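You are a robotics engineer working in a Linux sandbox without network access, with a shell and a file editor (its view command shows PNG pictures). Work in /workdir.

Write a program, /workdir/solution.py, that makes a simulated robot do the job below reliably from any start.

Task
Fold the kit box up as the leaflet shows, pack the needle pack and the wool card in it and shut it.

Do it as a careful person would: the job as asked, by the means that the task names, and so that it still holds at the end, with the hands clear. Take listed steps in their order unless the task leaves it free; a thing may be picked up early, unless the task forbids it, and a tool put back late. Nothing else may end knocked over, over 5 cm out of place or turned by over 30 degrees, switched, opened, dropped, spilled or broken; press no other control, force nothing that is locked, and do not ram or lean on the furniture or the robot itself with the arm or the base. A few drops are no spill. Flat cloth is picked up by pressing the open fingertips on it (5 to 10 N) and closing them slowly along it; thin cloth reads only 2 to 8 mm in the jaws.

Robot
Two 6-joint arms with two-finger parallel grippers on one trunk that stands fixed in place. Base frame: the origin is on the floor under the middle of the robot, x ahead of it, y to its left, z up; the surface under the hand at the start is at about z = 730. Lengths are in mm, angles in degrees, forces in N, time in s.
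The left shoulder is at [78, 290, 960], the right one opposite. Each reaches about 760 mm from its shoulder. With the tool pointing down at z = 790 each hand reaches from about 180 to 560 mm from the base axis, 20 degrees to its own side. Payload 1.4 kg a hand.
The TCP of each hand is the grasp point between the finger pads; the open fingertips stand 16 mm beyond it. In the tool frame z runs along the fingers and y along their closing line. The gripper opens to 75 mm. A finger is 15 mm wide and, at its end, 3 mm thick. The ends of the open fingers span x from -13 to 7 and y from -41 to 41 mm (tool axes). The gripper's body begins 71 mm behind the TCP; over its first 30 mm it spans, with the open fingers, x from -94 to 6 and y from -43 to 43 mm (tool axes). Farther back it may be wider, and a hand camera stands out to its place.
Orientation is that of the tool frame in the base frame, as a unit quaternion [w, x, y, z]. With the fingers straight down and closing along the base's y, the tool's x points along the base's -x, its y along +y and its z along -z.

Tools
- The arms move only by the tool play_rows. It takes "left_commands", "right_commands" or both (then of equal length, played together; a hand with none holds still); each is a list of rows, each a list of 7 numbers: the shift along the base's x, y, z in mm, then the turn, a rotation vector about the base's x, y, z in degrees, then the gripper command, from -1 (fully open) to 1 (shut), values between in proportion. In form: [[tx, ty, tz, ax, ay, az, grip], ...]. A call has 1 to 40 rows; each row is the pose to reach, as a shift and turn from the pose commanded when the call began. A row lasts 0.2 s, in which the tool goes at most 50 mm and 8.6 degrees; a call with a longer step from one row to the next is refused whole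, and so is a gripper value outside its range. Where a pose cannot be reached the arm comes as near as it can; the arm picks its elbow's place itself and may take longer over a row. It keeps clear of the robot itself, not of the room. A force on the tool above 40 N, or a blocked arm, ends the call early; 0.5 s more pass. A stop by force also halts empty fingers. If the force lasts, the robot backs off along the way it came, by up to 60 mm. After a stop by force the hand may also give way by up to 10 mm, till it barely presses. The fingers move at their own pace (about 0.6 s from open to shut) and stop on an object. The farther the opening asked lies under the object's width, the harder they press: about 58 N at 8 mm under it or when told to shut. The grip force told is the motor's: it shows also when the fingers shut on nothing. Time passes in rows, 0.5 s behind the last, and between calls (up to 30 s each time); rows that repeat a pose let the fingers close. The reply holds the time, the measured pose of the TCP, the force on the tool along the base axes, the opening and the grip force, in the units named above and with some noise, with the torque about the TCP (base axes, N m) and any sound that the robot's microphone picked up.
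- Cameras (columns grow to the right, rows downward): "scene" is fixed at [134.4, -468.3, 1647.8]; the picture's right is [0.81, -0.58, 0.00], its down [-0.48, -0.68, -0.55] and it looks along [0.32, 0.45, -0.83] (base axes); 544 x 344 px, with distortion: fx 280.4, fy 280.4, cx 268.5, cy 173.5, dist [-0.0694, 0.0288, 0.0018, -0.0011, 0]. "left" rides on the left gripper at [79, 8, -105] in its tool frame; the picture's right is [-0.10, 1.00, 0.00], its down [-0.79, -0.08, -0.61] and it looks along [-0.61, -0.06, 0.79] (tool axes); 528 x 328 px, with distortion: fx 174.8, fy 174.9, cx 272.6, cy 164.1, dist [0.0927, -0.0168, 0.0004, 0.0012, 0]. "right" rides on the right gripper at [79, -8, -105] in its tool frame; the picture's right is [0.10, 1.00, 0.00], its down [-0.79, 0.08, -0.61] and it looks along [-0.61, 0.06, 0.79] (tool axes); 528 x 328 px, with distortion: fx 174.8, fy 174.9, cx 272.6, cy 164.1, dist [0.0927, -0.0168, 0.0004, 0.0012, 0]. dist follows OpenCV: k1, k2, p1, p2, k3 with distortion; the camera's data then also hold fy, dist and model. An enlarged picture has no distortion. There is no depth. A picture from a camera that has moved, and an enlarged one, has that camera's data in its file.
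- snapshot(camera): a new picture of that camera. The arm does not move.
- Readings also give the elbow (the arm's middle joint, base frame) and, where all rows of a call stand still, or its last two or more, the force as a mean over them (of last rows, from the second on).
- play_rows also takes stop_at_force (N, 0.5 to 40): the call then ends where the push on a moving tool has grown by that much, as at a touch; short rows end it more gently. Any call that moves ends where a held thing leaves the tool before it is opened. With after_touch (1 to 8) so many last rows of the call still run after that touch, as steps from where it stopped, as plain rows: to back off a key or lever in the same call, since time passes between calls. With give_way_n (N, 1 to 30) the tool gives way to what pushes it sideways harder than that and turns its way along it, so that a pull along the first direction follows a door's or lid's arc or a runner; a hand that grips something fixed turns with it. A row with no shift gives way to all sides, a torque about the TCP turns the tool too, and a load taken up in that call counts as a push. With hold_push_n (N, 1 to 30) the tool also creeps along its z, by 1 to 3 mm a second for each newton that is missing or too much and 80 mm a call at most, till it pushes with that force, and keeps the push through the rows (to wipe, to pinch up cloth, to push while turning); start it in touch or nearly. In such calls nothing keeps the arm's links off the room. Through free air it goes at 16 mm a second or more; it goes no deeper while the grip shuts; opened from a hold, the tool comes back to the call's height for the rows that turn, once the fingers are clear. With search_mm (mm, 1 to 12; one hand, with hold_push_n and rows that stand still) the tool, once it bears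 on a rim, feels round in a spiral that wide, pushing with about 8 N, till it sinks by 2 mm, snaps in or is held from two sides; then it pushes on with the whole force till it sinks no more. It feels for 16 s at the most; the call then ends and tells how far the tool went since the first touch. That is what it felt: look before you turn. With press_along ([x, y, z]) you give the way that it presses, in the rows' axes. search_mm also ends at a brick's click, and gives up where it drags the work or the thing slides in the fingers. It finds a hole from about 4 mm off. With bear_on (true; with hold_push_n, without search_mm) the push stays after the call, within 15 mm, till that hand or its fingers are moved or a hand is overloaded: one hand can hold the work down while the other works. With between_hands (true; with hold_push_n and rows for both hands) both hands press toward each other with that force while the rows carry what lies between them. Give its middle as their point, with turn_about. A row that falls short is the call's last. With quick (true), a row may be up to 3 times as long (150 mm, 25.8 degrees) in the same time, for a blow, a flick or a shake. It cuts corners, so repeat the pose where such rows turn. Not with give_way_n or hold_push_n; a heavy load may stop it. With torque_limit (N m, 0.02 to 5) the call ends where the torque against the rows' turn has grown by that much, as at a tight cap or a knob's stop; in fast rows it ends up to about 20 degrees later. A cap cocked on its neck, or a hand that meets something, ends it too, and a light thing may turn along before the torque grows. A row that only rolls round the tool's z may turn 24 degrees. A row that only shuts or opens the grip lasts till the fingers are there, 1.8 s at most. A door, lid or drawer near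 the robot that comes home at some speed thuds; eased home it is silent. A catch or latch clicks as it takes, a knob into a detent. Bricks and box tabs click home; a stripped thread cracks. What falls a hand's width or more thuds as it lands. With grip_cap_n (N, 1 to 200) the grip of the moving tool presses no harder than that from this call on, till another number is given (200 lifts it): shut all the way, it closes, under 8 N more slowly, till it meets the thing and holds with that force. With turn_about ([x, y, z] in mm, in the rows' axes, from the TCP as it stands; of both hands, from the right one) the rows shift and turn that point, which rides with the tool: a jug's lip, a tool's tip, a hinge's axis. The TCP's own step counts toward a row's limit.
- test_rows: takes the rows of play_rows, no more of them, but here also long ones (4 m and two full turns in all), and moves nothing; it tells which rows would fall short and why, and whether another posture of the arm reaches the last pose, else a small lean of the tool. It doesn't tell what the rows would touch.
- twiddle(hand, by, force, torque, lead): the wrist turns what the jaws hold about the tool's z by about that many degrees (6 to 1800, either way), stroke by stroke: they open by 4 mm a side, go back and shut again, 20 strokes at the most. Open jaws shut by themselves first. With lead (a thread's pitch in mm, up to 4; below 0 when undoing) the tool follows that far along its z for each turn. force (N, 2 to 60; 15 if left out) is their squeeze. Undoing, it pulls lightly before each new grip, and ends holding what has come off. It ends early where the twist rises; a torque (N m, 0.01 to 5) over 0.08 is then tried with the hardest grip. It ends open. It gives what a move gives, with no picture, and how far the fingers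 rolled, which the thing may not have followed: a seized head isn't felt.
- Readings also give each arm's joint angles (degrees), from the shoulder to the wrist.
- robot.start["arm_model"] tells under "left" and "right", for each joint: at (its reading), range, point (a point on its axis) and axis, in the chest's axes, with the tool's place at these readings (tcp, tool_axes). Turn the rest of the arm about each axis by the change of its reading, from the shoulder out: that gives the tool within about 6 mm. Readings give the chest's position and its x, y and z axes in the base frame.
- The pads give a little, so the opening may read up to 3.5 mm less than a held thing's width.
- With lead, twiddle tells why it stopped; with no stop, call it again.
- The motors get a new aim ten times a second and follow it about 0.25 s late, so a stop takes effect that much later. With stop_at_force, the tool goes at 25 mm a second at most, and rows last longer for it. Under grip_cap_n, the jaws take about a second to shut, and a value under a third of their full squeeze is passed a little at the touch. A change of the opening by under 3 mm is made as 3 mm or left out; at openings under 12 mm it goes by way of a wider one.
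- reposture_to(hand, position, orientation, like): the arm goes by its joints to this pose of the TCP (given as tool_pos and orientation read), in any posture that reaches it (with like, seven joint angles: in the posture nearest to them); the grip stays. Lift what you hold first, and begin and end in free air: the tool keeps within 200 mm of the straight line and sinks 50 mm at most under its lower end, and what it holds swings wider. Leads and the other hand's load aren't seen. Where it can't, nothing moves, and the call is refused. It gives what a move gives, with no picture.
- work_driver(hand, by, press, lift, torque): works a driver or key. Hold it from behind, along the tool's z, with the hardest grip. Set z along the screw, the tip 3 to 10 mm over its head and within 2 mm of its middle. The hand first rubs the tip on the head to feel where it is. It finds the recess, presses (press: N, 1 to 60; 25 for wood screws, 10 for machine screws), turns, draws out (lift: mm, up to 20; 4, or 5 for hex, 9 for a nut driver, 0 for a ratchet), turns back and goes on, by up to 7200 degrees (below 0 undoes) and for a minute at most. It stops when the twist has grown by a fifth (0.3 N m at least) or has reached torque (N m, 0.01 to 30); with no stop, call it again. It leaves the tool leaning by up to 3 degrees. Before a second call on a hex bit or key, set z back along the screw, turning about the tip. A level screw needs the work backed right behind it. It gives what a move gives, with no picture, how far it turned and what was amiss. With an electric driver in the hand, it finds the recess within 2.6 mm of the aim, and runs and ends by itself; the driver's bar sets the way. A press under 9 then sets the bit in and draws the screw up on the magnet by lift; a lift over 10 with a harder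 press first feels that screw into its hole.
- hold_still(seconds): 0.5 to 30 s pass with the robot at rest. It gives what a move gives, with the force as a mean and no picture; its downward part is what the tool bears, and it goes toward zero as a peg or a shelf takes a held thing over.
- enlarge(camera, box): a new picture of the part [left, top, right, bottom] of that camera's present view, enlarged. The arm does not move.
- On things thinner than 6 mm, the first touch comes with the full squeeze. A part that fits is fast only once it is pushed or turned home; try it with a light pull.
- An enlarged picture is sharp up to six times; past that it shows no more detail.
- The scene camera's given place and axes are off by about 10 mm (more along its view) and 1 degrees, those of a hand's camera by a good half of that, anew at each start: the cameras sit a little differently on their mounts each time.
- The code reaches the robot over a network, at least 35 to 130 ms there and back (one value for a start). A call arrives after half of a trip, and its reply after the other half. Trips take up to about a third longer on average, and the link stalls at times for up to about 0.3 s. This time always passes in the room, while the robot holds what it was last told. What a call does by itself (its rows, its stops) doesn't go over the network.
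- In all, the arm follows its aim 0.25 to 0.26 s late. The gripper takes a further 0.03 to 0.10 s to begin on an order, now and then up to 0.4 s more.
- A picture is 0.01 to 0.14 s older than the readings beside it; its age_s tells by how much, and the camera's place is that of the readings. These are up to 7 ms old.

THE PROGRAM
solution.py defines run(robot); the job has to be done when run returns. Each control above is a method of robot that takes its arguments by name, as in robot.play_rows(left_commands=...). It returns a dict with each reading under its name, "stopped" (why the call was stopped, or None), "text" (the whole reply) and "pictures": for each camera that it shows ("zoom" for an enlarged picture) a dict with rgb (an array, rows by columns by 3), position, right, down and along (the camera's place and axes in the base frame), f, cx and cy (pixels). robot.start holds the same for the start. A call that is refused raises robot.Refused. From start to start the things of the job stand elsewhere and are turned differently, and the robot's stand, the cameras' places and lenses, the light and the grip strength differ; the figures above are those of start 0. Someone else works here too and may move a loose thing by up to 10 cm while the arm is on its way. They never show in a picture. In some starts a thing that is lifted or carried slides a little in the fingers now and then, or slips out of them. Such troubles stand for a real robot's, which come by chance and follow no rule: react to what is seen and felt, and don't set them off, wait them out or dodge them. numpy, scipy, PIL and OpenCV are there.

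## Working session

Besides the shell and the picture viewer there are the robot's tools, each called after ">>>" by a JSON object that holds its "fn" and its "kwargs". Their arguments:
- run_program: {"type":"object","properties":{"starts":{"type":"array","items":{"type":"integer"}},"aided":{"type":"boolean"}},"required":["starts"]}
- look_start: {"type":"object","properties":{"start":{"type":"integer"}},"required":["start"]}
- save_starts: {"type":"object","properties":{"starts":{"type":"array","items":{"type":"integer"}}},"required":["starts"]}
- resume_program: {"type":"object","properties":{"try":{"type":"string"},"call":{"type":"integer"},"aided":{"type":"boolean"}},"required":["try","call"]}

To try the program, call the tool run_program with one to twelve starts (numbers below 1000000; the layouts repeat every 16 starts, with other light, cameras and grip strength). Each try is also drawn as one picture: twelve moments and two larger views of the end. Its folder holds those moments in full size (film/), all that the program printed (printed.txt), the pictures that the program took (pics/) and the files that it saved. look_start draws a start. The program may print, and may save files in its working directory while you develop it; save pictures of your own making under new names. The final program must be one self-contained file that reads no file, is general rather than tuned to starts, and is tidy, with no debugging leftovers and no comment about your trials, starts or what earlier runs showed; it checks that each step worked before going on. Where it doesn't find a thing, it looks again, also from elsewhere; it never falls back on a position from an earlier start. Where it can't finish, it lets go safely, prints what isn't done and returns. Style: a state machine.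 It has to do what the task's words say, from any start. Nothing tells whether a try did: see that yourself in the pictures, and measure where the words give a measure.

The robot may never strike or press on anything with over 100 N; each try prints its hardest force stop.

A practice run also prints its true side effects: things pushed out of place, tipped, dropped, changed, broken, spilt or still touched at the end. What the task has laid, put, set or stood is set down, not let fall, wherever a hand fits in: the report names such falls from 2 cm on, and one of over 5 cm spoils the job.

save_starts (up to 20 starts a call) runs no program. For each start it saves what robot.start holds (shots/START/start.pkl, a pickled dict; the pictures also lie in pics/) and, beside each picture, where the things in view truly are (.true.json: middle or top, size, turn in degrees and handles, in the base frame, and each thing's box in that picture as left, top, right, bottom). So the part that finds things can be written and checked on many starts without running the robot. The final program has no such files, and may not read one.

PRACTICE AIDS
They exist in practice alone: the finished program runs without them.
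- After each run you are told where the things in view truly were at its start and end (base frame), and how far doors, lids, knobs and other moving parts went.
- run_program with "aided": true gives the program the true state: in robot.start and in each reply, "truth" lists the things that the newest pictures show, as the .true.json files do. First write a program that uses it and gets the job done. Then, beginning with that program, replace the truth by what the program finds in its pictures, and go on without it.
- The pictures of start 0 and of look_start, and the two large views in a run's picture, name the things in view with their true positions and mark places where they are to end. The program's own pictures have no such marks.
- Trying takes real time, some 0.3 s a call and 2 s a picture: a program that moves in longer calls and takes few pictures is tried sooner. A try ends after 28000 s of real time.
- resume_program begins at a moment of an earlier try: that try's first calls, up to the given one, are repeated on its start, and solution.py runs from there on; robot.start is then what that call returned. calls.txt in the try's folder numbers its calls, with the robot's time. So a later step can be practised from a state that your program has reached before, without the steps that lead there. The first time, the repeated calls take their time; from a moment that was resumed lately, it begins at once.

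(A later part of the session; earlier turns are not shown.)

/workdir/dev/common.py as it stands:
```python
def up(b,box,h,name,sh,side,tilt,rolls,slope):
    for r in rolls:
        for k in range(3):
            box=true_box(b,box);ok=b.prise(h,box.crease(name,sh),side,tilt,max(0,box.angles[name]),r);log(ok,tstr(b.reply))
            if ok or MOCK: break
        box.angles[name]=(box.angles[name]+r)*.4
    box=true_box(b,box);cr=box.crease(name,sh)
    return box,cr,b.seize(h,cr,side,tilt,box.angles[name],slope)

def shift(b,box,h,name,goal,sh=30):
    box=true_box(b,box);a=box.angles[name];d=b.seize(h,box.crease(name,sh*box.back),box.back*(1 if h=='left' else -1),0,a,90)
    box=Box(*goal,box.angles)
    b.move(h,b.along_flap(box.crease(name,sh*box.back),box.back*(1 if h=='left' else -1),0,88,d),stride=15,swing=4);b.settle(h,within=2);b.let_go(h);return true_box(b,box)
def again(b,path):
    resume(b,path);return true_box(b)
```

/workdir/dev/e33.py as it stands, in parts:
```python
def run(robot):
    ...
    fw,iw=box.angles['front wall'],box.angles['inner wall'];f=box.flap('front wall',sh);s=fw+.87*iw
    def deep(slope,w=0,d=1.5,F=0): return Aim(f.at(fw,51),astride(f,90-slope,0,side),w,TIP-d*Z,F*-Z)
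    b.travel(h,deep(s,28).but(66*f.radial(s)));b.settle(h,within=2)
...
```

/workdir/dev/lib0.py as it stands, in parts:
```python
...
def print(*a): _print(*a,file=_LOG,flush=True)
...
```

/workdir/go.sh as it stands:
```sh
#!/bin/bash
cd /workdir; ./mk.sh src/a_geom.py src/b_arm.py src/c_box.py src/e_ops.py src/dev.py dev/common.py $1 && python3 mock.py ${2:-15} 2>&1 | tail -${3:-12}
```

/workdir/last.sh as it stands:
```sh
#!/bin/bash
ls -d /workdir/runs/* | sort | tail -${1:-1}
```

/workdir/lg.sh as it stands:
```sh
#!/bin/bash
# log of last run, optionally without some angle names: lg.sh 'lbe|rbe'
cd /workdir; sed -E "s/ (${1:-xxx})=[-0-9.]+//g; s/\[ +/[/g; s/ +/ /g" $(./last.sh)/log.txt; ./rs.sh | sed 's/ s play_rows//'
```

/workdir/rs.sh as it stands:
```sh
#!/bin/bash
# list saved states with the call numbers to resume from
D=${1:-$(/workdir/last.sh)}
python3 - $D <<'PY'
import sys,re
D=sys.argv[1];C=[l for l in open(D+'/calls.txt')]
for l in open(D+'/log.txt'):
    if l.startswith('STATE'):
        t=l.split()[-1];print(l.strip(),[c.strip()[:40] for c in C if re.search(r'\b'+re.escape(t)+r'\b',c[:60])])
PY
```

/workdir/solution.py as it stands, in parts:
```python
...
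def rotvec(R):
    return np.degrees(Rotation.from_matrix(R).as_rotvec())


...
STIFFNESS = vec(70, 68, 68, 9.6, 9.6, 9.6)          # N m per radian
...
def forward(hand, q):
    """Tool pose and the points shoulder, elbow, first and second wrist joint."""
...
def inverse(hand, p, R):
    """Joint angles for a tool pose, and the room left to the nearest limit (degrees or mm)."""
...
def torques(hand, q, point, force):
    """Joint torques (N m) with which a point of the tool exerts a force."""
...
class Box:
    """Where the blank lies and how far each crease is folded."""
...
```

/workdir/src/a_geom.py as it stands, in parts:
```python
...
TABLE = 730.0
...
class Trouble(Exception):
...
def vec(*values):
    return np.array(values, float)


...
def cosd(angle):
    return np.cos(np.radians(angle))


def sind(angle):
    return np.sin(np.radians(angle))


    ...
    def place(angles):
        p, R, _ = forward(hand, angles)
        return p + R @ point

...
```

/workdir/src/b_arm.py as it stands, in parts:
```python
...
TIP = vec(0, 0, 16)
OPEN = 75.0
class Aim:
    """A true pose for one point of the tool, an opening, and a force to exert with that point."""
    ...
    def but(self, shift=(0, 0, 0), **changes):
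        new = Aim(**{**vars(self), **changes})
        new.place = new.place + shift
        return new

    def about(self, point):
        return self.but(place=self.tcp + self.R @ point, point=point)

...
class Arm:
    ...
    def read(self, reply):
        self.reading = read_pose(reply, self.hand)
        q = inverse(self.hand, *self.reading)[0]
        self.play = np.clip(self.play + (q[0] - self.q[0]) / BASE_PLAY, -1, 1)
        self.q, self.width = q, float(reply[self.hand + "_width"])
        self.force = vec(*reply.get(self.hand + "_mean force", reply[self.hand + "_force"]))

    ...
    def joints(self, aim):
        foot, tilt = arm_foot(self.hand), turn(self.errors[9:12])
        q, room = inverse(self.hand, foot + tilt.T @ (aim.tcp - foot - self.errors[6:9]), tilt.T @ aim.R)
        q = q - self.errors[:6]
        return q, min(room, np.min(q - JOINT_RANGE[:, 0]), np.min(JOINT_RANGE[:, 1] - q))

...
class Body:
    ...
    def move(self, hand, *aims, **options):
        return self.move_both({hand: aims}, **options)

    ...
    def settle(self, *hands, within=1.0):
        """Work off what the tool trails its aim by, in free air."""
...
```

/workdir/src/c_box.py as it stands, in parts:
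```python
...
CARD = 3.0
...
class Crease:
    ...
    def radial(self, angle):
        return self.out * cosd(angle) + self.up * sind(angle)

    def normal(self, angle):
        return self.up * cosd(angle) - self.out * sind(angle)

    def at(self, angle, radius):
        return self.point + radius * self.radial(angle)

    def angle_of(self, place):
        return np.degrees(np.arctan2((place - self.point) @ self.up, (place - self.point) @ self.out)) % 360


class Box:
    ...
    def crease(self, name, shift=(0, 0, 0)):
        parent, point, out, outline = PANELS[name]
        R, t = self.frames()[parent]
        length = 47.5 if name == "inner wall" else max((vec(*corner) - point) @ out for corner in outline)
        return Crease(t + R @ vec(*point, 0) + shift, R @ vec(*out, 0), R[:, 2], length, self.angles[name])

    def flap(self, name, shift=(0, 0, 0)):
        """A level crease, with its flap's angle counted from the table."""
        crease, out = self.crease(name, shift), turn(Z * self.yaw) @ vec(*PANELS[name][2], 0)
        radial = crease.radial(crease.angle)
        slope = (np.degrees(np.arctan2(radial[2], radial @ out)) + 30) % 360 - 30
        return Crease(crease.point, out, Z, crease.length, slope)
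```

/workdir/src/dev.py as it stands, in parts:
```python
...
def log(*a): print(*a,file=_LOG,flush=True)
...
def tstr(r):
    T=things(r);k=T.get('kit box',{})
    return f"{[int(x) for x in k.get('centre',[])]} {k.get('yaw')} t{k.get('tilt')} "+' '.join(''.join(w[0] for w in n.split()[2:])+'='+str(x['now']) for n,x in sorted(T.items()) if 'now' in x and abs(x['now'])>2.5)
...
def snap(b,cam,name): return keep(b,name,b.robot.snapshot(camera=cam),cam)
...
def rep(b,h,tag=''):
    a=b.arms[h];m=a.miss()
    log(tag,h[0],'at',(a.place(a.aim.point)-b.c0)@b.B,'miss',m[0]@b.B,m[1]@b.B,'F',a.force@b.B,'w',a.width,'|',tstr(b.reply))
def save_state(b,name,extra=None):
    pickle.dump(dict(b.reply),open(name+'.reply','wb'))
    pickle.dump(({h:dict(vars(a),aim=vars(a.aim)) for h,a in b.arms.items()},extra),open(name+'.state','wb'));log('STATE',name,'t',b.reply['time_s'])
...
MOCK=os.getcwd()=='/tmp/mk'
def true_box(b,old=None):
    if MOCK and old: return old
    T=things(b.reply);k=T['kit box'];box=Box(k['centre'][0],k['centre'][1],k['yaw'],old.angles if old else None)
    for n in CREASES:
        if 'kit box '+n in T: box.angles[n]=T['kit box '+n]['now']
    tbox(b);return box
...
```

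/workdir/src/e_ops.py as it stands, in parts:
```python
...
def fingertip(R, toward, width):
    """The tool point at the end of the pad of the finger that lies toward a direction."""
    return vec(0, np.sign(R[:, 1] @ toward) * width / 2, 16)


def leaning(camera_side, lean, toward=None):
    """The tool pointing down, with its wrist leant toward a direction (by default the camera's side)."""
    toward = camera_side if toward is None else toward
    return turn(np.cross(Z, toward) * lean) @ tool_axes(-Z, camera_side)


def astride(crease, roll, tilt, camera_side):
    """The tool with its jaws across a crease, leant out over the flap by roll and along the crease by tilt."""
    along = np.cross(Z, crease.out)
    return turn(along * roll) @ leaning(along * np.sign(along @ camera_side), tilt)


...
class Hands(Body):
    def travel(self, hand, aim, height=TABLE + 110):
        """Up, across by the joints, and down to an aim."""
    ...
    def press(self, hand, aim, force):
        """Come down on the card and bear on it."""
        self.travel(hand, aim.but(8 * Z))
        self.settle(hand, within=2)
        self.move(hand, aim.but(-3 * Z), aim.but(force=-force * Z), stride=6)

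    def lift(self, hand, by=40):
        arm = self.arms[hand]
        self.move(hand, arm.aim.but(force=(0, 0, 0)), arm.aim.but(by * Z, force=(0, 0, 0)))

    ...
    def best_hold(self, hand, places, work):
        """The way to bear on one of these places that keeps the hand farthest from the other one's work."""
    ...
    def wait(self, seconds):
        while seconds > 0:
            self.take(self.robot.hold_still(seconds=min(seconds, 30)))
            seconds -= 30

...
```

```bash
cd /workdir && sed -i 's/astride(f,90-slope,0,side),w,TIP-d\*Z/astride(f,90-slope,15,side),w,TIP-d*Z/; s/d=1.5,F=0/d=1,F=0/' dev/e33.py && ./go.sh dev/e33.py 038_start15/pulled
```

```text
call 14 line 761 arms gap -12
call 19 line 772 arms gap -8
call 38 line 778 arms gap -5
call 48 line 781 arms gap -4
mock ok 48 calls
```

>>> {"fn": "resume_program", "kwargs": {"try": "038_start15", "call": 258, "aided": true}}

```text
start 15: the program ran to its end; ended at 559 s after 43 calls; force stops 0; side effects: none; picture: runs/052_start15/film.png
truly, at the start (base frame, mm): kit box middle [443.0, 50.0, 731.0], turned -23.0 degrees; needle pack middle [490.0, -221.0, 740.0], turned -45.0 degrees; kit box inside top [443.0, 52.0, 733.0], turned -23.0 degrees; wool card middle [515.0, 435.0, 739.0], turned -1.0 degrees; kit box left back ear middle [379.0, 187.0, 731.0], turned to 0.0 degrees (shut 90.0, open 0.0); kit box left lid wing middle [427.0, 276.0, 731.0], turned to 0.0 degrees (shut 90.0, open 0.0); kit box back wall middle [482.0, 144.0, 731.0], turned to -0.0 degrees (shut 90.0, open 0.0); kit box left side middle [339.0, 93.0, 731.0], turned to -0.0 degrees (shut 90.0, open 0.0); kit box lid middle [520.0, 234.0, 731.0], turned to 0.0 degrees (shut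 90.0, open 0.0); kit box left front ear middle [300.0, -1.0, 731.0], turned to -0.0 degrees (shut 90.0, open 0.0); kit box inner wall middle [381.0, -97.0, 731.0], turned to -0.0 degrees (shut 90.0, open 0.0); kit box wall top middle [392.0, -71.0, 731.0], turned to -0.0 degrees (shut 90.0, open 0.0); kit box front wall middle [403.0, -44.0, 731.0], turned to -0.0 degrees (shut 90.0, open 0.0); kit box lid flap middle [556.0, 319.0, 731.0], turned to 0.0 degrees (shut 90.0, open 0.0); kit box right back ear middle [585.0, 100.0, 731.0], turned to 0.0 degrees (shut 90.0, open 0.0); kit box right lid wing middle [615.0, 197.0, 731.0], turned to 0.0 degrees (shut 90.0, open 0.0)
truly, at the end (base frame, mm): kit box middle [365.0, 35.0, 731.0], turned 2.0 degrees; needle pack middle [489.0, -231.0, 740.0], turned -39.0 degrees; kit box inside top [365.0, 37.0, 733.0], turned 2.0 degrees; wool card middle [515.0, 435.0, 739.0], turned -1.0 degrees; kit box wall top middle [368.0, -38.0, 783.0], turned to 79.2 degrees (shut 90.0, open 0.0); kit box inner wall middle [368.0, -35.0, 759.0], turned to 99.9 degrees (shut 90.0, open 0.0); kit box front wall middle [368.0, -42.0, 757.0], turned to 89.5 degrees (shut 90.0, open 0.0); kit box left front ear middle [310.0, -40.0, 757.0], turned to 89.6 degrees (shut 90.0, open 0.0); kit box right back ear middle [421.0, 114.0, 757.0], turned to 83.6 degrees (shut 90.0, open 0.0); kit box left back ear middle [304.0, 111.0, 757.0], turned to 79.6 degrees (shut 90.0, open 0.0); kit box back wall middle [362.0, 137.0, 732.0], turned to 0.1 degrees (shut 90.0, open 0.0); kit box left side middle [279.0, 32.0, 757.0], turned to 89.2 degrees (shut 90.0, open 0.0); kit box right side middle [452.0, 38.0, 757.0], turned to 89.2 degrees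 (shut 90.0, open 0.0); kit box lid middle [359.0, 234.0, 732.0], turned to -0.1 degrees (shut 90.0, open 0.0); kit box right lid wing middle [460.0, 241.0, 732.0], turned to 0.7 degrees (shut 90.0, open 0.0); kit box left lid wing middle [257.0, 234.0, 732.0], turned to 0.2 degrees (shut 90.0, open 0.0)
truly, parts that move: kit box left back ear turns from 90 (shut) to 0 (open) degrees: 0 at the start, 0 to 79.6 on the way, 79.6 at the end; kit box left lid wing turns from 90 (shut) to 0 (open) degrees: 0 at the start, 0 to 0.2 on the way, 0.2 at the end; kit box back wall turns from 90 (shut) to 0 (open) degrees: -0 at the start, -0 to 0.2 on the way, 0.1 at the end; kit box left side turns from 90 (shut) to 0 (open) degrees: -0 at the start, -0 to 90 on the way, 89.2 at the end; kit box lid turns from 90 (shut) to 0 (open) degrees: 0 at the start, -0.2 to 0.1 on the way, -0.1 at the end; kit box left front ear turns from 90 (shut) to 0 (open) degrees: -0 at the start, -0 to 90 on the way, 89.6 at the end; kit box inner wall turns from 90 (shut) to 0 (open) degrees: -0 at the start, -0 to 101.7 on the way, 99.9 at the end; kit box wall top turns from 90 (shut) to 0 (open) degrees: -0 at the start, -0 to 97.6 on the way, 79.2 at the end
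```

```bash
cd /workdir && ./lg.sh 'lbe|rbe|lfe|rfe'
```

```text
deep r at [-3. -105.8 43.9] miss [-2. -5. -4.6] [-1.3 0.1 0. ] F [-1.2 0.6 -0.4] w 2.6 | [366, 35, 732] 2.0 t0 fw=56.2 iw=5.8 wt=8.2
twist90 r at [-3.5 -98.4 47. ] miss [-1.5 -12.3 -7.7] [-3.2 0.1 -0.1] F [-0.5 -1.1 8.2] w 2.6 | [366, 35, 731] 2.0 t0 fw=65.9 iw=8.6 wt=14.2
twist110 r at [-3.6 -97.3 48. ] miss [-1.4 -13.4 -8.7] [-2.7 0.1 0.1] F [-0.4 -0.4 9.3] w 2.6 | [366, 35, 731] 2.0 t0 fw=66.1 iw=8.8 ls=85.9 wt=34.3
twist130 r at [-4.6 -109.9 41.5] miss [-0.4 -0.8 -2.2] [-0.8 -0.1 0.4] F [-1.7 -2. 4.8] w 2.6 | [366, 35, 731] 2.0 t0 fw=47.7 iw=8.7 ls=85.9 wt=74.1
 free [366, 35, 732] 2.0 t0 fw=42.3 iw=16.5 wt=40.7
STATE topped t 523.2
hold left 26 [-0. 50. 3.] [-0.1 -0.5 -0.9]
carry r at [-19.4 -48.5 60. ] miss [-0.6 2.9 3.9] [0.7 0. 0.2] F [-0.7 -1.1 2.2] w 45.5 | [366, 35, 731] 2.0 t0 fw=84.8 iw=29.4 ls=85.9 rs=88.1 wt=58.7
carry r at [-19.5 -46.5 51.2] miss [-0.5 2.6 3.3] [0.8 0.1 0.3] F [0.6 -0.6 3.4] w 45.5 | [366, 35, 731] 2.0 t0 fw=86.4 iw=34.9 ls=86.2 rs=88.1 wt=68.5
carry r at [-19.2 -49.2 39.3] miss [-0.8 2.5 1. ] [0.7 0.4 0.4] F [-0.4 1. 4.5] w 45.9 | [366, 35, 731] 2.0 t0 fw=87.0 iw=40.8 ls=88.3 rs=88.3 wt=83.4
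carry r at [-19. -51.5 34. ] miss [-1. -0.6 -2.1] [-0.6 0.1 0.4] F [1.7 2.1 4.6] w 45.9 | [366, 35, 731] 2.0 t0 fw=87.6 iw=46.3 ls=89.0 rs=89.0 wt=88.6
STATE carried t 540.9
squeeze r at [-20.5 -75.8 25.6] miss [0.5 -2.2 6.4] [-0.8 -0. -0.3] F [0.6 -2.3 -2. ] w 50.2 | [366, 35, 731] 2.0 t0 fw=89.9 iw=32.4 ls=89.0 rs=89.0 wt=67.5
NOTE stopped in row 2 (right hand): the held thing left the tool; the commanded pose is now the measured one []
squeeze r at [-21.1 -75. 31.1] miss [1.1 -3. -1.1] [-1.1 -0.4 -0.3] F [-2.9 -5.2 1.5] w 46.9 | [366, 35, 731] 2.0 t0 fw=90.5 iw=32.2 ls=89.0 rs=89.0 wt=73.7
squeeze r at [-21.4 -74.8 30.8] miss [1.4 -3.2 -6.8] [-1.1 -0.5 -0.1] F [-2.1 -6. 3.9] w 43.2 | [366, 35, 731] 2.0 t0 fw=90.5 iw=36.0 ls=89.0 rs=89.0 wt=82.4
squeeze r at [-21.3 -75.2 27.1] miss [1.3 -2.8 -10.1] [-0.6 -0.5 0.2] F [-1.6 -4.7 4.2] w 37.3 | [366, 35, 731] 2.0 t0 fw=90.5 iw=41.8 ls=89.2 rs=89.2 wt=89.0
NOTE stopped in row 1 (right hand): the held thing left the tool; the commanded pose is now the measured one []
squeeze r at [-21.6 -75.7 19.5] miss [1.6 -2.3 -7.5] [-0.5 -0.2 -0.4] F [-0.8 -1.9 6.2] w 28.1 | [365, 35, 731] 2.0 t0 fw=90.5 iw=50.7 ls=90.0 rs=90.0 wt=97.6
58N r at [-21.2 -73.1 19.5] miss [1.2 -4.9 -8.5] [-1.7 -0.4 -0.1] F [-1. -3.1 4.9] w 14.2 | [366, 35, 731] 2.0 t0 fw=90.0 iw=95.3 ls=90.0 rs=90.0 wt=74.2
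5N r at [-20.8 -76.7 17.3] miss [0.8 -1.3 -8.3] [-0.9 0. -0.3] F [0.3 -0.9 9.7] w 8.9 | [365, 35, 731] 2.0 t0 fw=89.7 iw=101.6 ls=89.2 rs=89.2 wt=78.8
 free [365, 35, 731] 2.0 t0 fw=89.6 iw=100.0 ls=89.2 rs=89.2 wt=79.1
STATE locked t 558.6
[365, 35, 731] 2.0 t0 fw=89.5 iw=99.9 ls=89.2 rs=89.2 wt=79.2
STATE topped t 523.2 ['272 523.2']
STATE carried t 540.9 ['285 540.9']
STATE locked t 558.6 ['301 558.6']
```

```bash
cd /workdir && grep -i -n 'click\|heard' runs/052_start15/*.txt runs/049_start15/*.txt | cut -c1-250 | head; tail -12 runs/052_start15/calls.txt | cut -c1-200; ls runs/052_start15 runs/052_start15/film; python3 - <<'EOF'
from PIL import Image
im=Image.open('/workdir/runs/052_start15/film.png');print(im.size)
EOF
```

```text
runs/049_start15/log.txt:10:NOTE None ['heard: click, click']
290 545.9 s play_rows
291 546.7 s play_rows
292 548.3 s play_rows
293 549.3 s play_rows
294 550.1 s play_rows
295 550.9 s play_rows
296 552.2 s play_rows
297 553.8 s hold_still
298 554.6 s play_rows
299 555.4 s play_rows
300 556.6 s play_rows
301 558.6 s play_rows
runs/052_start15:
c0.pkl
c0.png
c1.pkl
c1.png
calls.txt
carried.reply
carried.state
film
film.png
locked.reply
locked.state
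log.txt
pics
printed.txt
solution.py
topped.reply
topped.state

runs/052_start15/film:
00_502s.png
01_502s.png
02_529s.png
03_529s.png
04_529s.png
05_529s.png
06_559s.png
07_559s.png
08_559s.png
09_559s.png
10_559s.png
11_559s.png
(1280, 1000)
```

```bash
cd /workdir && cat >> dev/common.py <<'EOF'
def ratchet(b,hand,crease,side,tilt,start,d,rolls,caps,N=24):
    arm=b.arms[hand];inward=-crease.out;corner=vec(6*np.sign(tilt),0,0)
    span=crease.length*cosd(start)+d;wide=min(span+11,OPEN);R=astride(crease,3,tilt,side)
    def stand(w,roll,force,middle=False):
        Rr=astride(crease,-roll,tilt,side);a=Aim(crease.point+d*inward+CARD/2*Z,Rr,w,fingertip(Rr,inward,w)+corner,-force*Z)
        return a.about(TIP+corner) if middle else a
    first=stand(wide,-3,0,True).but(2*inward)
    b.travel(hand,first.but(6*Z),TABLE+25+crease.length*sind(start));b.settle(hand,within=1.2)
    b.move(hand,first.but(-3*Z),first.but(force=-2*Z),stride=6)
    b.move(hand,stand(wide-4,-3,2,True),grip_cap_n=caps[0])
    for i,(roll,cap) in enumerate(zip(rolls,caps)):
        b.move(hand,stand(min(span+3,wide),-3 if i==0 else 0,N,i==0))
        b.move(hand,arm.aim.but(width=0),grip_cap_n=cap);before=arm.width
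        b.move(hand,stand(before-4,roll,N).but(width=0));b.wait(1)
        rep(b,hand,f'rolled from {before}')
        b.move(hand,stand(min(span+3,wide),roll,N-6))
    b.move(hand,arm.aim.but(force=-3*Z),arm.aim.but(6*Z,force=(0,0,0),width=OPEN));b.move(hand,arm.aim.but(50*Z));log(' free',tstr(b.reply))
def close_way(crease,side,tilt,start,end,d,top=36,N=13):
    way=[];L=crease.length;inward=-crease.out
    for a in np.linspace(start,end,10):
        E=vec(L*cosd(a)+1.5*sind(a)+d,L*sind(a)-1.5*cosd(a)-1.5)
        roll=np.clip(np.degrees(np.arctan2(E[1],E[0])-np.arcsin(min(1,11/np.linalg.norm(E)))),0,top) if a<90 else top
        P=vec(-d,1.5+3*sind(roll));c=vec(cosd(roll),sind(roll));n=vec(sind(a),-cosd(a))
        w=(L*vec(cosd(a),sind(a))+1.5*n-P)@c if a-roll<90 else (1.5-P@n)/(c@n)
        R=astride(crease,-roll,tilt,side)
        way.append(Aim(crease.point+d*inward+P[1]*Z,R,w,fingertip(R,inward,w)+vec(6*np.sign(tilt),0,0),-N*Z))
    return way
def close_fold(b,hand,crease,side,tilt,start,end,top=36):
    d=min(crease.length,68-crease.length*cosd(start-10));way=close_way(crease,side,tilt,start,end,d,top);log('d',d,[round(a.width) for a in way])
    a=way[0];first=a.but(width=OPEN,point=a.point+vec(0,np.sign(a.point[1])*(OPEN-a.width)/2,0),force=(0,0,0))
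    b.travel(hand,first.but(6*Z),TABLE+20+crease.length);b.settle(hand,within=1.5)
    b.move(hand,first.but(-3*Z),first.but(force=a.force),stride=6)
    for part in(way[:4],way[4:7],way[7:]):
        b.move(hand,*[w.but(force=w.force*(1+.6*i/9)) for i,w in enumerate(way) if w in part],grip_cap_n=20);rep(b,hand,'close')
    b.wait(3);rep(b,hand,'held');snap(b,hand,f'c{int(b.reply["time_s"])}')
    b.move(hand,*way[8:4:-1],way[4].but(force=-2*Z));b.move(hand,b.arms[hand].aim.but(force=(0,0,0),width=OPEN));b.lift(hand,55);log(' free',tstr(b.reply))
EOF
cat > dev/e34.py <<'EOF'
def run(robot):
    b=Hands(robot);box=again(b,'052_start15/locked')
    b.press('right',Aim(box.place(0,-73,55),leaning(-box.away,0),0),12);b.wait(1);rep(b,'right','top');b.lift('right',60);b.travel('right',Aim(vec(300,-250,880),leaning(-X,0),40))
    h='left'
    for name,side,sh,end in(('right lid wing',box.back,0*X,160),('left lid wing',box.back,0*X,160),('lid flap',-box.away,0*X,115)):
        box=true_box(b,box);f=box.flap(name,sh)
        ratchet(b,h,f,side,0,0,18,(33,33),(16,12))
        box=true_box(b,box)
        if MOCK: box.angles[name]=35
        if box.angles[name]<20: continue
        close_fold(b,h,box.flap(name,sh),side,0,box.angles[name],end,33)
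    save_state(b,'winged')
EOF
./go.sh dev/e34.py 052_start15/locked
```

```text
call 6 line 790 arms gap 0
call 16 line 794 left low
call 34 line 798 left low
mock ok 95 calls
```

>>> {"fn": "resume_program", "kwargs": {"try": "052_start15", "call": 301, "aided": true}}

```text
start 15: the program crashed; ended at 626 s after 39 calls; force stops 0; side effects: none; picture: runs/053_start15/film.png
truly, at the start (base frame, mm): kit box middle [443.0, 50.0, 731.0], turned -23.0 degrees; needle pack middle [490.0, -221.0, 740.0], turned -45.0 degrees; kit box inside top [443.0, 52.0, 733.0], turned -23.0 degrees; wool card middle [515.0, 435.0, 739.0], turned -1.0 degrees; kit box left back ear middle [379.0, 187.0, 731.0], turned to 0.0 degrees (shut 90.0, open 0.0); kit box left lid wing middle [427.0, 276.0, 731.0], turned to 0.0 degrees (shut 90.0, open 0.0); kit box back wall middle [482.0, 144.0, 731.0], turned to -0.0 degrees (shut 90.0, open 0.0); kit box left side middle [339.0, 93.0, 731.0], turned to -0.0 degrees (shut 90.0, open 0.0); kit box lid middle [520.0, 234.0, 731.0], turned to 0.0 degrees (shut 90.0, open 0.0); kit box left front ear middle [300.0, -1.0, 731.0], turned to -0.0 degrees (shut 90.0, open 0.0); kit box inner wall middle [381.0, -97.0, 731.0], turned to -0.0 degrees (shut 90.0, open 0.0); kit box wall top middle [392.0, -71.0, 731.0], turned to -0.0 degrees (shut 90.0, open 0.0); kit box front wall middle [403.0, -44.0, 731.0], turned to -0.0 degrees (shut 90.0, open 0.0); kit box lid flap middle [556.0, 319.0, 731.0], turned to 0.0 degrees (shut 90.0, open 0.0); kit box right back ear middle [585.0, 100.0, 731.0], turned to 0.0 degrees (shut 90.0, open 0.0); kit box right lid wing middle [615.0, 197.0, 731.0], turned to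 0.0 degrees (shut 90.0, open 0.0)
truly, at the end (base frame, mm): kit box middle [354.0, 30.0, 732.0], turned 5.0 degrees; needle pack middle [489.0, -231.0, 740.0], turned -39.0 degrees; kit box inside top [354.0, 32.0, 733.0], turned 5.0 degrees; wool card middle [515.0, 435.0, 739.0], turned -1.0 degrees; kit box left lid wing middle [236.0, 224.0, 732.0], turned to 0.4 degrees (shut 90.0, open 0.0); kit box lid middle [338.0, 229.0, 731.0], turned to 0.0 degrees (shut 90.0, open 0.0); kit box lid flap middle [330.0, 321.0, 732.0], turned to 0.3 degrees (shut 90.0, open 0.0); kit box left back ear middle [289.0, 103.0, 757.0], turned to 79.5 degrees (shut 90.0, open 0.0); kit box back wall middle [346.0, 132.0, 732.0], turned to -0.0 degrees (shut 90.0, open 0.0); kit box right lid wing middle [436.0, 240.0, 741.0], turned to 29.5 degrees (shut 90.0, open 0.0); kit box left side middle [267.0, 23.0, 757.0], turned to 89.2 degrees (shut 90.0, open 0.0); kit box right back ear middle [406.0, 111.0, 757.0], turned to 83.5 degrees (shut 90.0, open 0.0); kit box wall top middle [360.0, -43.0, 783.0], turned to 80.5 degrees (shut 90.0, open 0.0); kit box front wall middle [360.0, -47.0, 757.0], turned to 89.5 degrees (shut 90.0, open 0.0); kit box inner wall middle [360.0, -39.0, 758.0], turned to 98.6 degrees (shut 90.0, open 0.0); kit box right side middle [440.0, 37.0, 757.0], turned to 89.2 degrees (shut 90.0, open 0.0)
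truly, parts that move: kit box left back ear turns from 90 (shut) to 0 (open) degrees: 0 at the start, 0 to 79.6 on the way, 79.5 at the end; kit box left lid wing turns from 90 (shut) to 0 (open) degrees: 0 at the start, 0 to 0.4 on the way, 0.4 at the end; kit box back wall turns from 90 (shut) to 0 (open) degrees: -0 at the start, -0.2 to 0.2 on the way, -0 at the end; kit box left side turns from 90 (shut) to 0 (open) degrees: -0 at the start, -0 to 90 on the way, 89.2 at the end; kit box lid turns from 90 (shut) to 0 (open) degrees: 0 at the start, -0.2 to 0.1 on the way, 0 at the end; kit box left front ear turns from 90 (shut) to 0 (open) degrees: -0 at the start, -0 to 90 on the way, 89.6 at the end; kit box inner wall turns from 90 (shut) to 0 (open) degrees: -0 at the start, -0 to 101.7 on the way, 98.6 at the end; kit box wall top turns from 90 (shut) to 0 (open) degrees: -0 at the start, -0 to 97.6 on the way, 80.5 at the end
Traceback (most recent call last):
  File "solution.py", line 794, in run
    ratchet(b,h,f,side,0,0,18,(33,33),(16,12))
    ~~~~~~~^^^^^^^^^^^^^^^^^^^^^^^^^^^^^^^^^^^
  File "solution.py", line 759, in ratchet
    b.travel(hand,first.but(6*Z),TABLE+25+crease.length*sind(start));b.settle(hand,within=1.2)
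    ~~~~~~~~^^^^^^^^^^^^^^^^^^^^^^^^^^^^^^^^^^^^^^^^^^^^^^^^^^^^^^^^
  File "solution.py", line 486, in travel
    self.move(hand, *way, end, aim, stride=40, swing=7)
    ~~~~~~~~~^^^^^^^^^^^^^^^^^^^^^^^^^^^^^^^^^^^^^^^^^^
  File "solution.py", line 262, in move
    return self.move_both({hand: aims}, **options)
           ~~~~~~~~~~~~~~^^^^^^^^^^^^^^^^^^^^^^^^^
  File "solution.py", line 273, in move_both
    if not self.play({hand: [path[min(i, len(path) - 1)] for i in range(first, min(first + 20, count))]
           ~~~~~~~~~^^^^^^^^^^^^^^^^^^^^^^^^^^^^^^^^^^^^^^^^^^^^^^^^^^^^^^^^^^^^^^^^^^^^^^^^^^^^^^^^^^^
  File "solution.py", line 293, in play
    reply = self.take(self.robot.play_rows(**rows, **options))
  File "solution.py", line 690, in take
    if getattr(s,'strict',True) and 'approached as far' in r['text']: raise Trouble('short')
                                                                      ^^^^^^^^^^^^^^^^^^^^^^
<run_path>.Trouble: short
```

```bash
cd /workdir && ./lg.sh 'lbe|rbe|lfe|rfe|ls|rs'
```

```text
NOTE None ['heard: click, click']
top r at [-0.7 -74.3 52.4] miss [0.7 1.3 2.6] [0.1 0.2 0.1] F [-0.6 0.2 10.4] w 0.0 | [365, 35, 732] 2.0 t0 fw=89.5 iw=98.6 wt=80.5
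NOTE stopped in row 7 (left hand): the arm was blocked (hand on something outside); the commanded pose is now the measured one []
rolled from 58.7 l at [78.4 207.9 24.3] miss [6.1 4. 4.5] [0.4 -1.8 0.5] F [-0. 0.4 0.8] w 17.8 | [363, 34, 732] 2.0 t0 fw=89.5 iw=98.6 rlw=19.5 wt=80.5
NOTE stopped in row 6 (left hand): the arm was blocked (hand on something outside); the commanded pose is now the measured one []
rolled from 43.9 l at [84.1 204.9 27.9] miss [-0.2 0.3 -0.5] [0. 0.2 -0.1] F [-2.1 1.4 7. ] w 35.3 | [362, 33, 732] 3.0 t0 fw=89.5 iw=98.6 rlw=59.0 wt=80.5
 free [360, 33, 732] 3.0 t0 fw=89.5 iw=98.6 rlw=29.2 wt=80.5
d 26.82519025764583 [67, 64, 60, 55, 47, 38, 27, 20, 15, 10]
close l at [47.8 209.1 -2. ] miss [7.4 3.9 6.6] [2.2 -0.9 0.2] F [4.6 0.4 11.1] w 56.1 | [356, 31, 732] 4.0 t0 fw=89.5 iw=98.6 rlw=29.5 wt=80.5
close l at [49.4 208. -2.5] miss [5.8 5. 7.1] [2. -0.6 0.3] F [-0.3 -1.6 16.9] w 34.6 | [356, 31, 732] 4.0 t0 fw=89.5 iw=98.6 rlw=29.5 wt=80.5
close l at [46.6 206.8 -5.7] miss [8.5 6.2 10.4] [1.9 -1.3 0.6] F [3.1 -0.5 19.6] w 11.6 | [356, 31, 732] 4.0 t0 fw=89.5 rlw=29.5 wt=80.5
held l at [45.4 206.8 -6.1] miss [9.8 6.2 10.7] [2.1 -1.5 0.4] F [2.1 -0.6 21.2] w 7.6 | [356, 31, 732] 4.0 t0 fw=89.5 rlw=29.5 wt=80.5
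 free [354, 30, 732] 5.0 t0 fw=89.5 iw=98.6 rlw=29.5 wt=80.5
NOTE None ["left hand out of reach, approached as far as the arm can: row 7 (row 7: the arm would meet the robot's body; short by 5.0 mm and 1.0 degrees)"]
```

```bash
cd /workdir && cat dev/e19.py | head -30; cat > /tmp/q.py <<'EOF'
import os,runpy,numpy as np
os.makedirs('/tmp/mk',exist_ok=True);os.chdir('/tmp/mk')
G=runpy.run_path('/workdir/solution.py');globals().update(G)
def off(h,aim):
    q,room=inverse(h,aim.tcp,aim.R);d=np.degrees(torques(h,q,aim.point,aim.force)/STIFFNESS);p,R,_=forward(h,q+d)
    return 'room %d off %d rot %d'%(room,np.linalg.norm(p-aim.tcp),np.linalg.norm(rotvec(R@aim.R.T))),d.round(0),(p-aim.tcp).round(0)
def st(box,n,side,roll,N,d=18,tilt=0,sh=0*X):
    f=box.flap(n,sh);R=astride(f,-roll,tilt,side);return Aim(f.point-d*f.out,R,55,fingertip(R,-f.out,55),-N*Z)
box=Box(365,35,2)
for r in(0,20,26,33): print('wing',r,*off('left',st(box,'right lid wing',box.back,r,24)))
box=Box(377,12,0)
for r in(0,33,36): print('inner',r,*off('right',st(box,'inner wall',-box.away,r,24,3,0,-20*X)))
box=Box(400,20,0)
for n,sd in(('left lid wing',box.back),('left lid wing',-box.back),('right lid wing',box.back),('right lid wing',-box.back),('left side',box.back),('right side',box.back),('lid flap',-X)):
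  for t in(0,15):
    print(n,sd[1].round(),t,*[off('left',st(box,n,sd,r,16,tilt=t))[0] for r in(0,33)],sep=' | ')
EOF
python3 /tmp/q.py
```

```text
def run(robot):
    b=Hands(robot);box=again(b,'034_start15/pulled');h='right';o='left'
    sh=-20*box.away;side=-box.away
    carry,squeeze=b.roll_over(box,sh)
    first=carry[0].but(-15*box.back)
    b.travel(h,first);b.settle(h,within=2)
    b.move(h,*carry,stride=10);rep(b,h,'carry')
    for i in range(5):
        b.move(h,squeeze[i],stride=5,swing=4,grip_cap_n=20);rep(b,h,f'squeeze{i}')
    b.grip(h,0);rep(b,h,'shut');b.grip(h,0,cap=200);rep(b,h,'hard');save_state(b,'squeezed')
    zoomat(b,box.place(0,-60,30),100,'z0')
    b.move(h,b.arms[h].aim.but(force=6*box.back-18*Z));rep(b,h,'down')
    b.let_go(h,35,60);b.lift(o,90);save_state(b,'front')
    zoomat(b,box.place(0,-40,30),130,'z1')
wing 0 room 43 off 65 rot 6 [ 0.  7.  3. -5. -5.  0.] [-32.  -8. -57.]
wing 20 room 45 off 107 rot 18 [ 0.  7.  4.  6. -7.  2.] [-89.   4. -59.]
wing 26 room 44 off 121 rot 22 [ 0.  7.  4. 10. -8.  3.] [-103.    8.  -64.]
wing 33 room 37 off 136 rot 25 [ 0.  7.  4. 13. -8.  3.] [-116.   13.  -70.]
inner 0 room 55 off 58 rot 8 [ 0.  7.  3. -4.  6.  0.] [-23. -30. -45.]
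inner 33 room 23 off 76 rot 9 [  0.   7.   2. -15.  -5.   3.] [  5.  23. -73.]
inner 36 room 19 off 83 rot 11 [  0.   7.   2. -17.  -5.   4.] [  7.  27. -78.]
left lid wing | 1.0 | 0 | room 40 off 40 rot 7 | room 22 off 51 rot 8
left lid wing | 1.0 | 15 | room 35 off 48 rot 9 | room 24 off 46 rot 7
left lid wing | -1.0 | 0 | room 22 off 49 rot 9 | room 23 off 47 rot 7
left lid wing | -1.0 | 15 | room 11 off 43 rot 7 | room 18 off 48 rot 7
right lid wing | 1.0 | 0 | room 42 off 54 rot 5 | room 43 off 102 rot 18
right lid wing | 1.0 | 15 | room 36 off 54 rot 5 | room 37 off 114 rot 20
right lid wing | -1.0 | 0 | room 24 off 57 rot 6 | room 24 off 113 rot 20
right lid wing | -1.0 | 15 | room 18 off 52 rot 4 | room 16 off 110 rot 20
left side | 1.0 | 0 | room 50 off 50 rot 7 | room 5 off 61 rot 6
left side | 1.0 | 15 | room 62 off 66 rot 11 | room 23 off 53 rot 5
right side | 1.0 | 0 | room -7 off 72 rot 4 | room 64 off 104 rot 16
right side | 1.0 | 15 | room 29 off 77 rot 8 | room 60 off 124 rot 20
lid flap | -0.0 | 0 | room 53 off 35 rot 3 | room 42 off 46 rot 6
lid flap | -0.0 | 15 | room 51 off 54 rot 9 | room 52 off 49 rot 8
```

```bash
cd /workdir && sed -n '/^def run/,$p' runs/030_start15/solution.py; sed -E 's/\[ +/[/g; s/ +/ /g' runs/030_start15/log.txt | cut -c1-190 | head -32
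```

```text
def run(robot):
    b=Hands(robot);box=again(b,'029_start15/sides');h='left'
    box=shift(b,box,h,'right side',(385,10,0));save_state(b,'s0')
    name='right lid wing';sh=-5*box.back
    box,cr,d=up(b,box,h,name,sh,box.back,0,(30,50),88)
    b.twist(h,cr,box.back,0,d,88,143);save_state(b,'s1')
    b.flatten(h,cr,box.back,0,d,143,(5,))
    zoomat(b,box.place(0,150),200,'z0')
closed l at [93.4 30.7 24. ] miss [-0.3 -0.7 -0.2] [0. 0. 0.5] F [0.1 -0.1 -0.1] w 2.3 | [352, 70, 732] 30.0 t0 lbe=-1.1 lfe=-1.1 ls=80.2 rbe=-0.9 rfe=-0.9 rlw=0.9 rs=89.7
seized l at [88.5 29.3 23.9] miss [-2. 0.7 0.1] [0.2 0.1 0.2] F [1.2 -0.7 -0.4] w 2.0 | [348, 67, 732] 30.0 t0 lbe=-1.1 lfe=-1.1 ls=80.2 rbe=-0.9 rfe=-0.9 rlw=0.9 rs=89.7
 free [385, 11, 732] 0.0 t0 lbe=-1.1 lfe=-1.1 ls=80.2 rbe=-0.9 rfe=-0.9 rlw=0.9 rs=82.7
STATE s0 t 223.6
NOTE stopped in row 6 (left hand): the arm was blocked (hand on something outside); the commanded pose is now the measured one []
rolled from 46.2 l at [85.2 205.2 22.3] miss [5.7 2.3 5.2] [0.9 -1.8 0.4] F [-0.3 0.3 0.6] w 12.5 | [383, 11, 732] 0.0 t0 lbe=-1.1 ls=80.2 rbe=-0.9 rfe=-0.9 rlw=12.3 rs=82.5
False [377, 5, 732] 3.0 t0 lbe=-1.1 ls=80.2 rbe=-0.8 rfe=-0.9 rlw=9.4 rs=82.5
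rolled from 41.2 l at [73. 205.2 -7. ] miss [7.8 2.8 9.6] [1.3 -2.5 0.3] F [2.3 -0.1 24.4] w 39.6 | [377, 5, 732] 3.0 t0 lbe=-1.1 ls=80.1 rbe=-0.8 rfe=-0.9 rlw=42.3 rs=82.4
True [374, 4, 732] 4.0 t0 lbe=-1.1 ls=80.1 rbe=-0.8 rfe=-0.9 rlw=19.2 rs=82.4
rolled from 43.2 l at [69.6 203.9 -13.2] miss [11.1 4.1 15.8] [1.1 -3.2 1. ] F [1.8 -0.7 23.7] w 36.3 | [374, 4, 732] 4.0 t0 lbe=-1.0 ls=80.1 rbe=-0.8 rfe=-0.9 rlw=73.6 rs=82.4
True [371, 3, 732] 5.0 t0 lbe=-1.0 ls=80.1 rbe=-0.8 rfe=-0.9 rlw=39.4 rs=82.4
closed l at [94. 211.3 1.6] miss [6.6 -3.2 0.9] [-0.7 -1.3 -0.2] F [-0.4 0.1 1.9] w 2.3 | [381, 5, 732] 5.0 t0 lbe=-1.0 ls=80.0 rbe=-0.8 rfe=-0.9 rlw=85.6 rs=82.2
seized l at [84.9 209.6 2.2] miss [-3.3 -1.5 -0.6] [-0.6 0.3 0.2] F [2.1 -0.1 1.1] w 2.0 | [373, 4, 731] 5.0 t0 lbe=-1.0 ls=80.0 rbe=-0.8 rfe=-0.9 rlw=87.5 rs=82.2
twisted 143 l at [74.5 210.1 4.8] miss [7. -2.1 -3.3] [-0.7 -1.6 -0.5] F [-1.1 1.6 16.3] w 4.0 | [364, 4, 733] 5.0 t1 lbe=-1.0 llw=1.8 ls=80.0 rbe=-0.8 rfe=-0.9 rlw=133.4 rs=82.1
STATE s1 t 300.3
0.25 l at [83.6 207.9 9. ] miss [-1.2 0.1 -6.3] [-0.6 1. -0.5] F [-5.4 0.9 18.8] w 16.2 | [364, 3, 732] 5.0 t0 lbe=-1.0 llw=1.5 ls=79.9 rbe=-0.8 rfe=-0.9 rlw=108.1 rs=82.1
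0.5 l at [95.7 206.7 12.9] miss [-13.3 1.4 -10.2] [0.1 3.4 -0.1] F [0.6 0.1 14.9] w 28.7 | [364, 3, 732] 5.0 t0 lbe=-1.0 llw=1.5 ls=79.9 rbe=-0.8 rfe=-0.9 rlw=79.2 rs=82.1
0.75 l at [108.8 205.3 11.8] miss [-26.4 2.7 -9. ] [-0.1 5.4 0.1] F [5.3 0.2 11.3] w 41.9 | [363, 3, 732] 5.0 t0 lbe=-1.0 llw=1.4 ls=79.9 rbe=-0.8 rfe=-0.9 rlw=70.4 rs=82.1
1 l at [105. 202.2 2.9] miss [-22.7 5.8 -0.1] [0.8 4.2 1.2] F [3.7 1.6 5.5] w 55.4 | [349, -3, 731] 6.0 t0 lbe=-1.0 llw=1.4 ls=79.9 rbe=-0.8 rfe=-0.9 rlw=70.3 rs=82.0
pressed l at [101.8 201.8 -4. ] miss [-20. 6.2 7. ] [1.1 3.4 1.4] F [4.3 0.6 11.7] w 55.4 | [347, -3, 732] 6.0 t0 lbe=-1.0 llw=1.3 ls=79.9 rbe=-0.8 rfe=-0.9 rlw=70.3 rs=82.0
held l at [101. 201.9 -4.3] miss [-19.2 6.1 7.3] [1.2 3. 1.4] F [4. -0. 12.7] w 55.4 | [346, -3, 732] 6.0 t0 lbe=-1.0 llw=1.3 ls=79.9 rbe=-0.8 rfe=-0.9 rlw=70.3 rs=82.0
 free [345, -3, 732] 7.0 t0 lbe=-1.0 llw=1.3 ls=79.9 rbe=-0.8 rfe=-0.9 rlw=70.3 rs=82.0
```

```bash
cd /workdir && python3 - <<'EOF'
s=open('dev/common.py').read()
s=s[:s.index('def close_way')]
s=s.replace("""        b.move(hand,stand(before-4,roll,N).but(width=0));b.wait(1)
""","""        b.move(hand,*[bearable(arm,stand(before-4,r,N)).but(width=0) for r in np.linspace(0,roll,6)[1:]],swing=8);b.wait(1);log('  N',arm.aim.force)
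""").replace("b.move(hand,stand(min(span+3,wide),roll,N-6))","b.move(hand,stand(min(span+3,wide),roll,8))")
s+='''def bearable(arm,aim,limit=82):
    q=arm.joints(aim)[0];d=np.degrees(torques(arm.hand,q,aim.point,aim.force)/STIFFNESS)
    return aim.but(force=aim.force*min(1,limit/np.linalg.norm(forward(arm.hand,q+d)[0]-forward(arm.hand,q)[0])))
def pad_way(flap,side,tilt,end,w=55):
    R=astride(flap,0,tilt,side);way=[];L=flap.length;depth=min(11,L*sind(flap.angle)-4);tip=fingertip(R,flap.out,w)+vec(6*np.sign(tilt),0,0)
    for a in np.linspace(flap.angle,end,int((end-flap.angle)/8)+2):
        point,r=(tip-depth*Z,L) if a<90 else (tip,L-depth)
        M=min(6*(a-flap.angle),35+1.65*a)
        way.append(Aim(flap.at(a,r)-CARD/2*flap.normal(a),R,w,point,M/r*flap.normal(a)-np.clip((70-a)/10,0,3)*flap.radial(a)))
    return way
'''
open('dev/common.py','w').write(s)
EOF
cat > dev/e35.py <<'EOF'
def run(robot):
    b=Hands(robot);box=again(b,'052_start15/locked')
    b.press('right',Aim(box.place(0,-73,55),leaning(-box.away,0),0),12);b.lift('right',60);b.travel('left',Aim(vec(330,260,880),leaning(-X,0),40))
    box=shift(b,box,'right','left side',(400,-40,0),0)
    if MOCK: box=Box(400,-40,0,box.angles)
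    h='left';o='right';b.lift(o,30);save_state(b,'placed')
    jobs=(('right lid wing',box.back,5*Y,148,22),('left lid wing',box.back,5*Y,148,22),('lid flap',-box.away,0*X,115,0))
    work=[a for n,side,sh,end,F in jobs for a in pad_way(box.but({n:25}).flap(n,sh),side,15*(F>0),end)[::3]]
    b.press(o,b.best_hold(o,[box.place(x,v,3) for x in(-20,0,20) for v in(138,)],work),13)
    for name,side,sh,end,F in jobs:
        box=true_box(b,box);f=box.flap(name,sh);tilt=15*(F>0)
        ratchet(b,h,f,side,tilt,0,10,(33,33),(16,12),22)
        box=true_box(b,box)
        if MOCK: box.angles[name]=30
        if box.angles[name]<15: continue
        f=box.flap(name,sh);way=pad_way(f,side,tilt,end)
        b.travel(h,way[0].but(9*f.out,force=(0,0,0)),TABLE+50);b.settle(h,within=2)
        for i in range(0,len(way),6): b.work(h,*way[i:i+6]);rep(b,h,'sweep')
        if F: b.work(h,bearable(b.arms[h],way[-1].but(force=-F*(Z+.15*f.out))));log(b.arms[h].aim.force)
        b.wait(3);rep(b,h,'held')
        back=[w for w in way if f.angle_of(w.place)>80]
        b.work(h,*[w.but(force=w.force*.5) for w in back[::-1]],back[0].but(18*f.out,force=(0,0,0)),stride=15);b.lift(h,40);log('free',tstr(b.reply))
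    b.lift(o,80);save_state(b,'winged')
EOF
./go.sh dev/e35.py 052_start15/locked
```

```text
call 35 line 790 right low
call 42 line 790 left low
call 42 line 790 arms gap -2
call 52 line 795 right low
call 57 line 796 arms gap -2
call 60 line 797 arms gap -5
call 61 line 800 arms gap -5
call 61 line 800 right low
call 80 line 795 arms gap -9
call 85 line 796 right low
call 88 line 797 right low
mock ok 117 calls
```

>>> {"fn": "resume_program", "kwargs": {"try": "052_start15", "call": 301, "aided": true}}

```text
start 15: the program crashed; ended at 605 s after 25 calls; force stops 0; side effects: kit box lid is still touched; kit box right dust is still touched; picture: runs/054_start15/film.png
truly, at the start (base frame, mm): kit box middle [443.0, 50.0, 731.0], turned -23.0 degrees; needle pack middle [490.0, -221.0, 740.0], turned -45.0 degrees; kit box inside top [443.0, 52.0, 733.0], turned -23.0 degrees; wool card middle [515.0, 435.0, 739.0], turned -1.0 degrees; kit box left back ear middle [379.0, 187.0, 731.0], turned to 0.0 degrees (shut 90.0, open 0.0); kit box left lid wing middle [427.0, 276.0, 731.0], turned to 0.0 degrees (shut 90.0, open 0.0); kit box back wall middle [482.0, 144.0, 731.0], turned to -0.0 degrees (shut 90.0, open 0.0); kit box left side middle [339.0, 93.0, 731.0], turned to -0.0 degrees (shut 90.0, open 0.0); kit box lid middle [520.0, 234.0, 731.0], turned to 0.0 degrees (shut 90.0, open 0.0); kit box left front ear middle [300.0, -1.0, 731.0], turned to -0.0 degrees (shut 90.0, open 0.0); kit box inner wall middle [381.0, -97.0, 731.0], turned to -0.0 degrees (shut 90.0, open 0.0); kit box wall top middle [392.0, -71.0, 731.0], turned to -0.0 degrees (shut 90.0, open 0.0); kit box front wall middle [403.0, -44.0, 731.0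], turned to -0.0 degrees (shut 90.0, open 0.0); kit box lid flap middle [556.0, 319.0, 731.0], turned to 0.0 degrees (shut 90.0, open 0.0); kit box right back ear middle [585.0, 100.0, 731.0], turned to 0.0 degrees (shut 90.0, open 0.0); kit box right lid wing middle [615.0, 197.0, 731.0], turned to 0.0 degrees (shut 90.0, open 0.0)
truly, at the end (base frame, mm): kit box middle [400.0, -41.0, 732.0], turned 0.0 degrees; needle pack middle [489.0, -231.0, 740.0], turned -39.0 degrees; kit box inside top [400.0, -39.0, 733.0], turned 0.0 degrees; wool card middle [515.0, 435.0, 739.0], turned -1.0 degrees; kit box right lid wing middle [502.0, 161.0, 732.0], turned to 2.5 degrees (shut 90.0, open 0.0); kit box back wall middle [400.0, 61.0, 732.0], turned to -0.1 degrees (shut 90.0, open 0.0); kit box lid middle [401.0, 158.0, 731.0], turned to 0.0 degrees (shut 90.0, open 0.0); kit box left back ear middle [341.0, 38.0, 757.0], turned to 79.5 degrees (shut 90.0, open 0.0); kit box right back ear middle [459.0, 35.0, 757.0], turned to 83.6 degrees (shut 90.0, open 0.0); kit box left lid wing middle [299.0, 162.0, 732.0], turned to 0.3 degrees (shut 90.0, open 0.0); kit box lid flap middle [401.0, 251.0, 731.0], turned to 0.2 degrees (shut 90.0, open 0.0); kit box left side middle [313.0, -41.0, 757.0], turned to 89.2 degrees (shut 90.0, open 0.0); kit box right side middle [487.0, -41.0, 757.0], turned to 89.2 degrees (shut 90.0, open 0.0); kit box inner wall middle [400.0, -111.0, 759.0], turned to 98.6 degrees (shut 90.0, open 0.0); kit box wall top middle [400.0, -115.0, 783.0], turned to 80.5 degrees (shut 90.0, open 0.0); kit box right front ear middle [457.0, -115.0, 757.0], turned to 89.6 degrees (shut 90.0, open 0.0)
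truly, parts that move: kit box left back ear turns from 90 (shut) to 0 (open) degrees: 0 at the start, 0 to 79.6 on the way, 79.5 at the end; kit box left lid wing turns from 90 (shut) to 0 (open) degrees: 0 at the start, 0 to 0.3 on the way, 0.3 at the end; kit box back wall turns from 90 (shut) to 0 (open) degrees: -0 at the start, -0.1 to 0.3 on the way, -0.1 at the end; kit box left side turns from 90 (shut) to 0 (open) degrees: -0 at the start, -0 to 89.2 on the way, 89.2 at the end; kit box lid turns from 90 (shut) to 0 (open) degrees: 0 at the start, -0.1 to 0.1 on the way, 0 at the end; kit box left front ear turns from 90 (shut) to 0 (open) degrees: -0 at the start, -0 to 89.6 on the way, 89.6 at the end; kit box inner wall turns from 90 (shut) to 0 (open) degrees: -0 at the start, -0 to 99.9 on the way, 98.6 at the end; kit box wall top turns from 90 (shut) to 0 (open) degrees: -0 at the start, -0 to 80.5 on the way, 80.5 at the end
Traceback (most recent call last):
  File "solution.py", line 790, in run
    ratchet(b,h,f,side,tilt,0,10,(33,33),(16,12),22)
    ~~~~~~~^^^^^^^^^^^^^^^^^^^^^^^^^^^^^^^^^^^^^^^^^
  File "solution.py", line 765, in ratchet
    b.move(hand,*[bearable(arm,stand(before-4,r,N)).but(width=0) for r in np.linspace(0,roll,6)[1:]],swing=8);b.wait(1);log('  N',arm.aim.force)
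    ~~~~~~^^^^^^^^^^^^^^^^^^^^^^^^^^^^^^^^^^^^^^^^^^^^^^^^^^^^^^^^^^^^^^^^^^^^^^^^^^^^^^^^^^^^^^^^^^^^^^^^^^^
  File "solution.py", line 262, in move
    return self.move_both({hand: aims}, **options)
           ~~~~~~~~~~~~~~^^^^^^^^^^^^^^^^^^^^^^^^^
  File "solution.py", line 273, in move_both
    if not self.play({hand: [path[min(i, len(path) - 1)] for i in range(first, min(first + 20, count))]
           ~~~~~~~~~^^^^^^^^^^^^^^^^^^^^^^^^^^^^^^^^^^^^^^^^^^^^^^^^^^^^^^^^^^^^^^^^^^^^^^^^^^^^^^^^^^^
  File "solution.py", line 293, in play
    reply = self.take(self.robot.play_rows(**rows, **options))
  File "solution.py", line 690, in take
    if getattr(s,'strict',True) and 'approached as far' in r['text']: raise Trouble('short')
                                                                      ^^^^^^^^^^^^^^^^^^^^^^
<run_path>.Trouble: short
```

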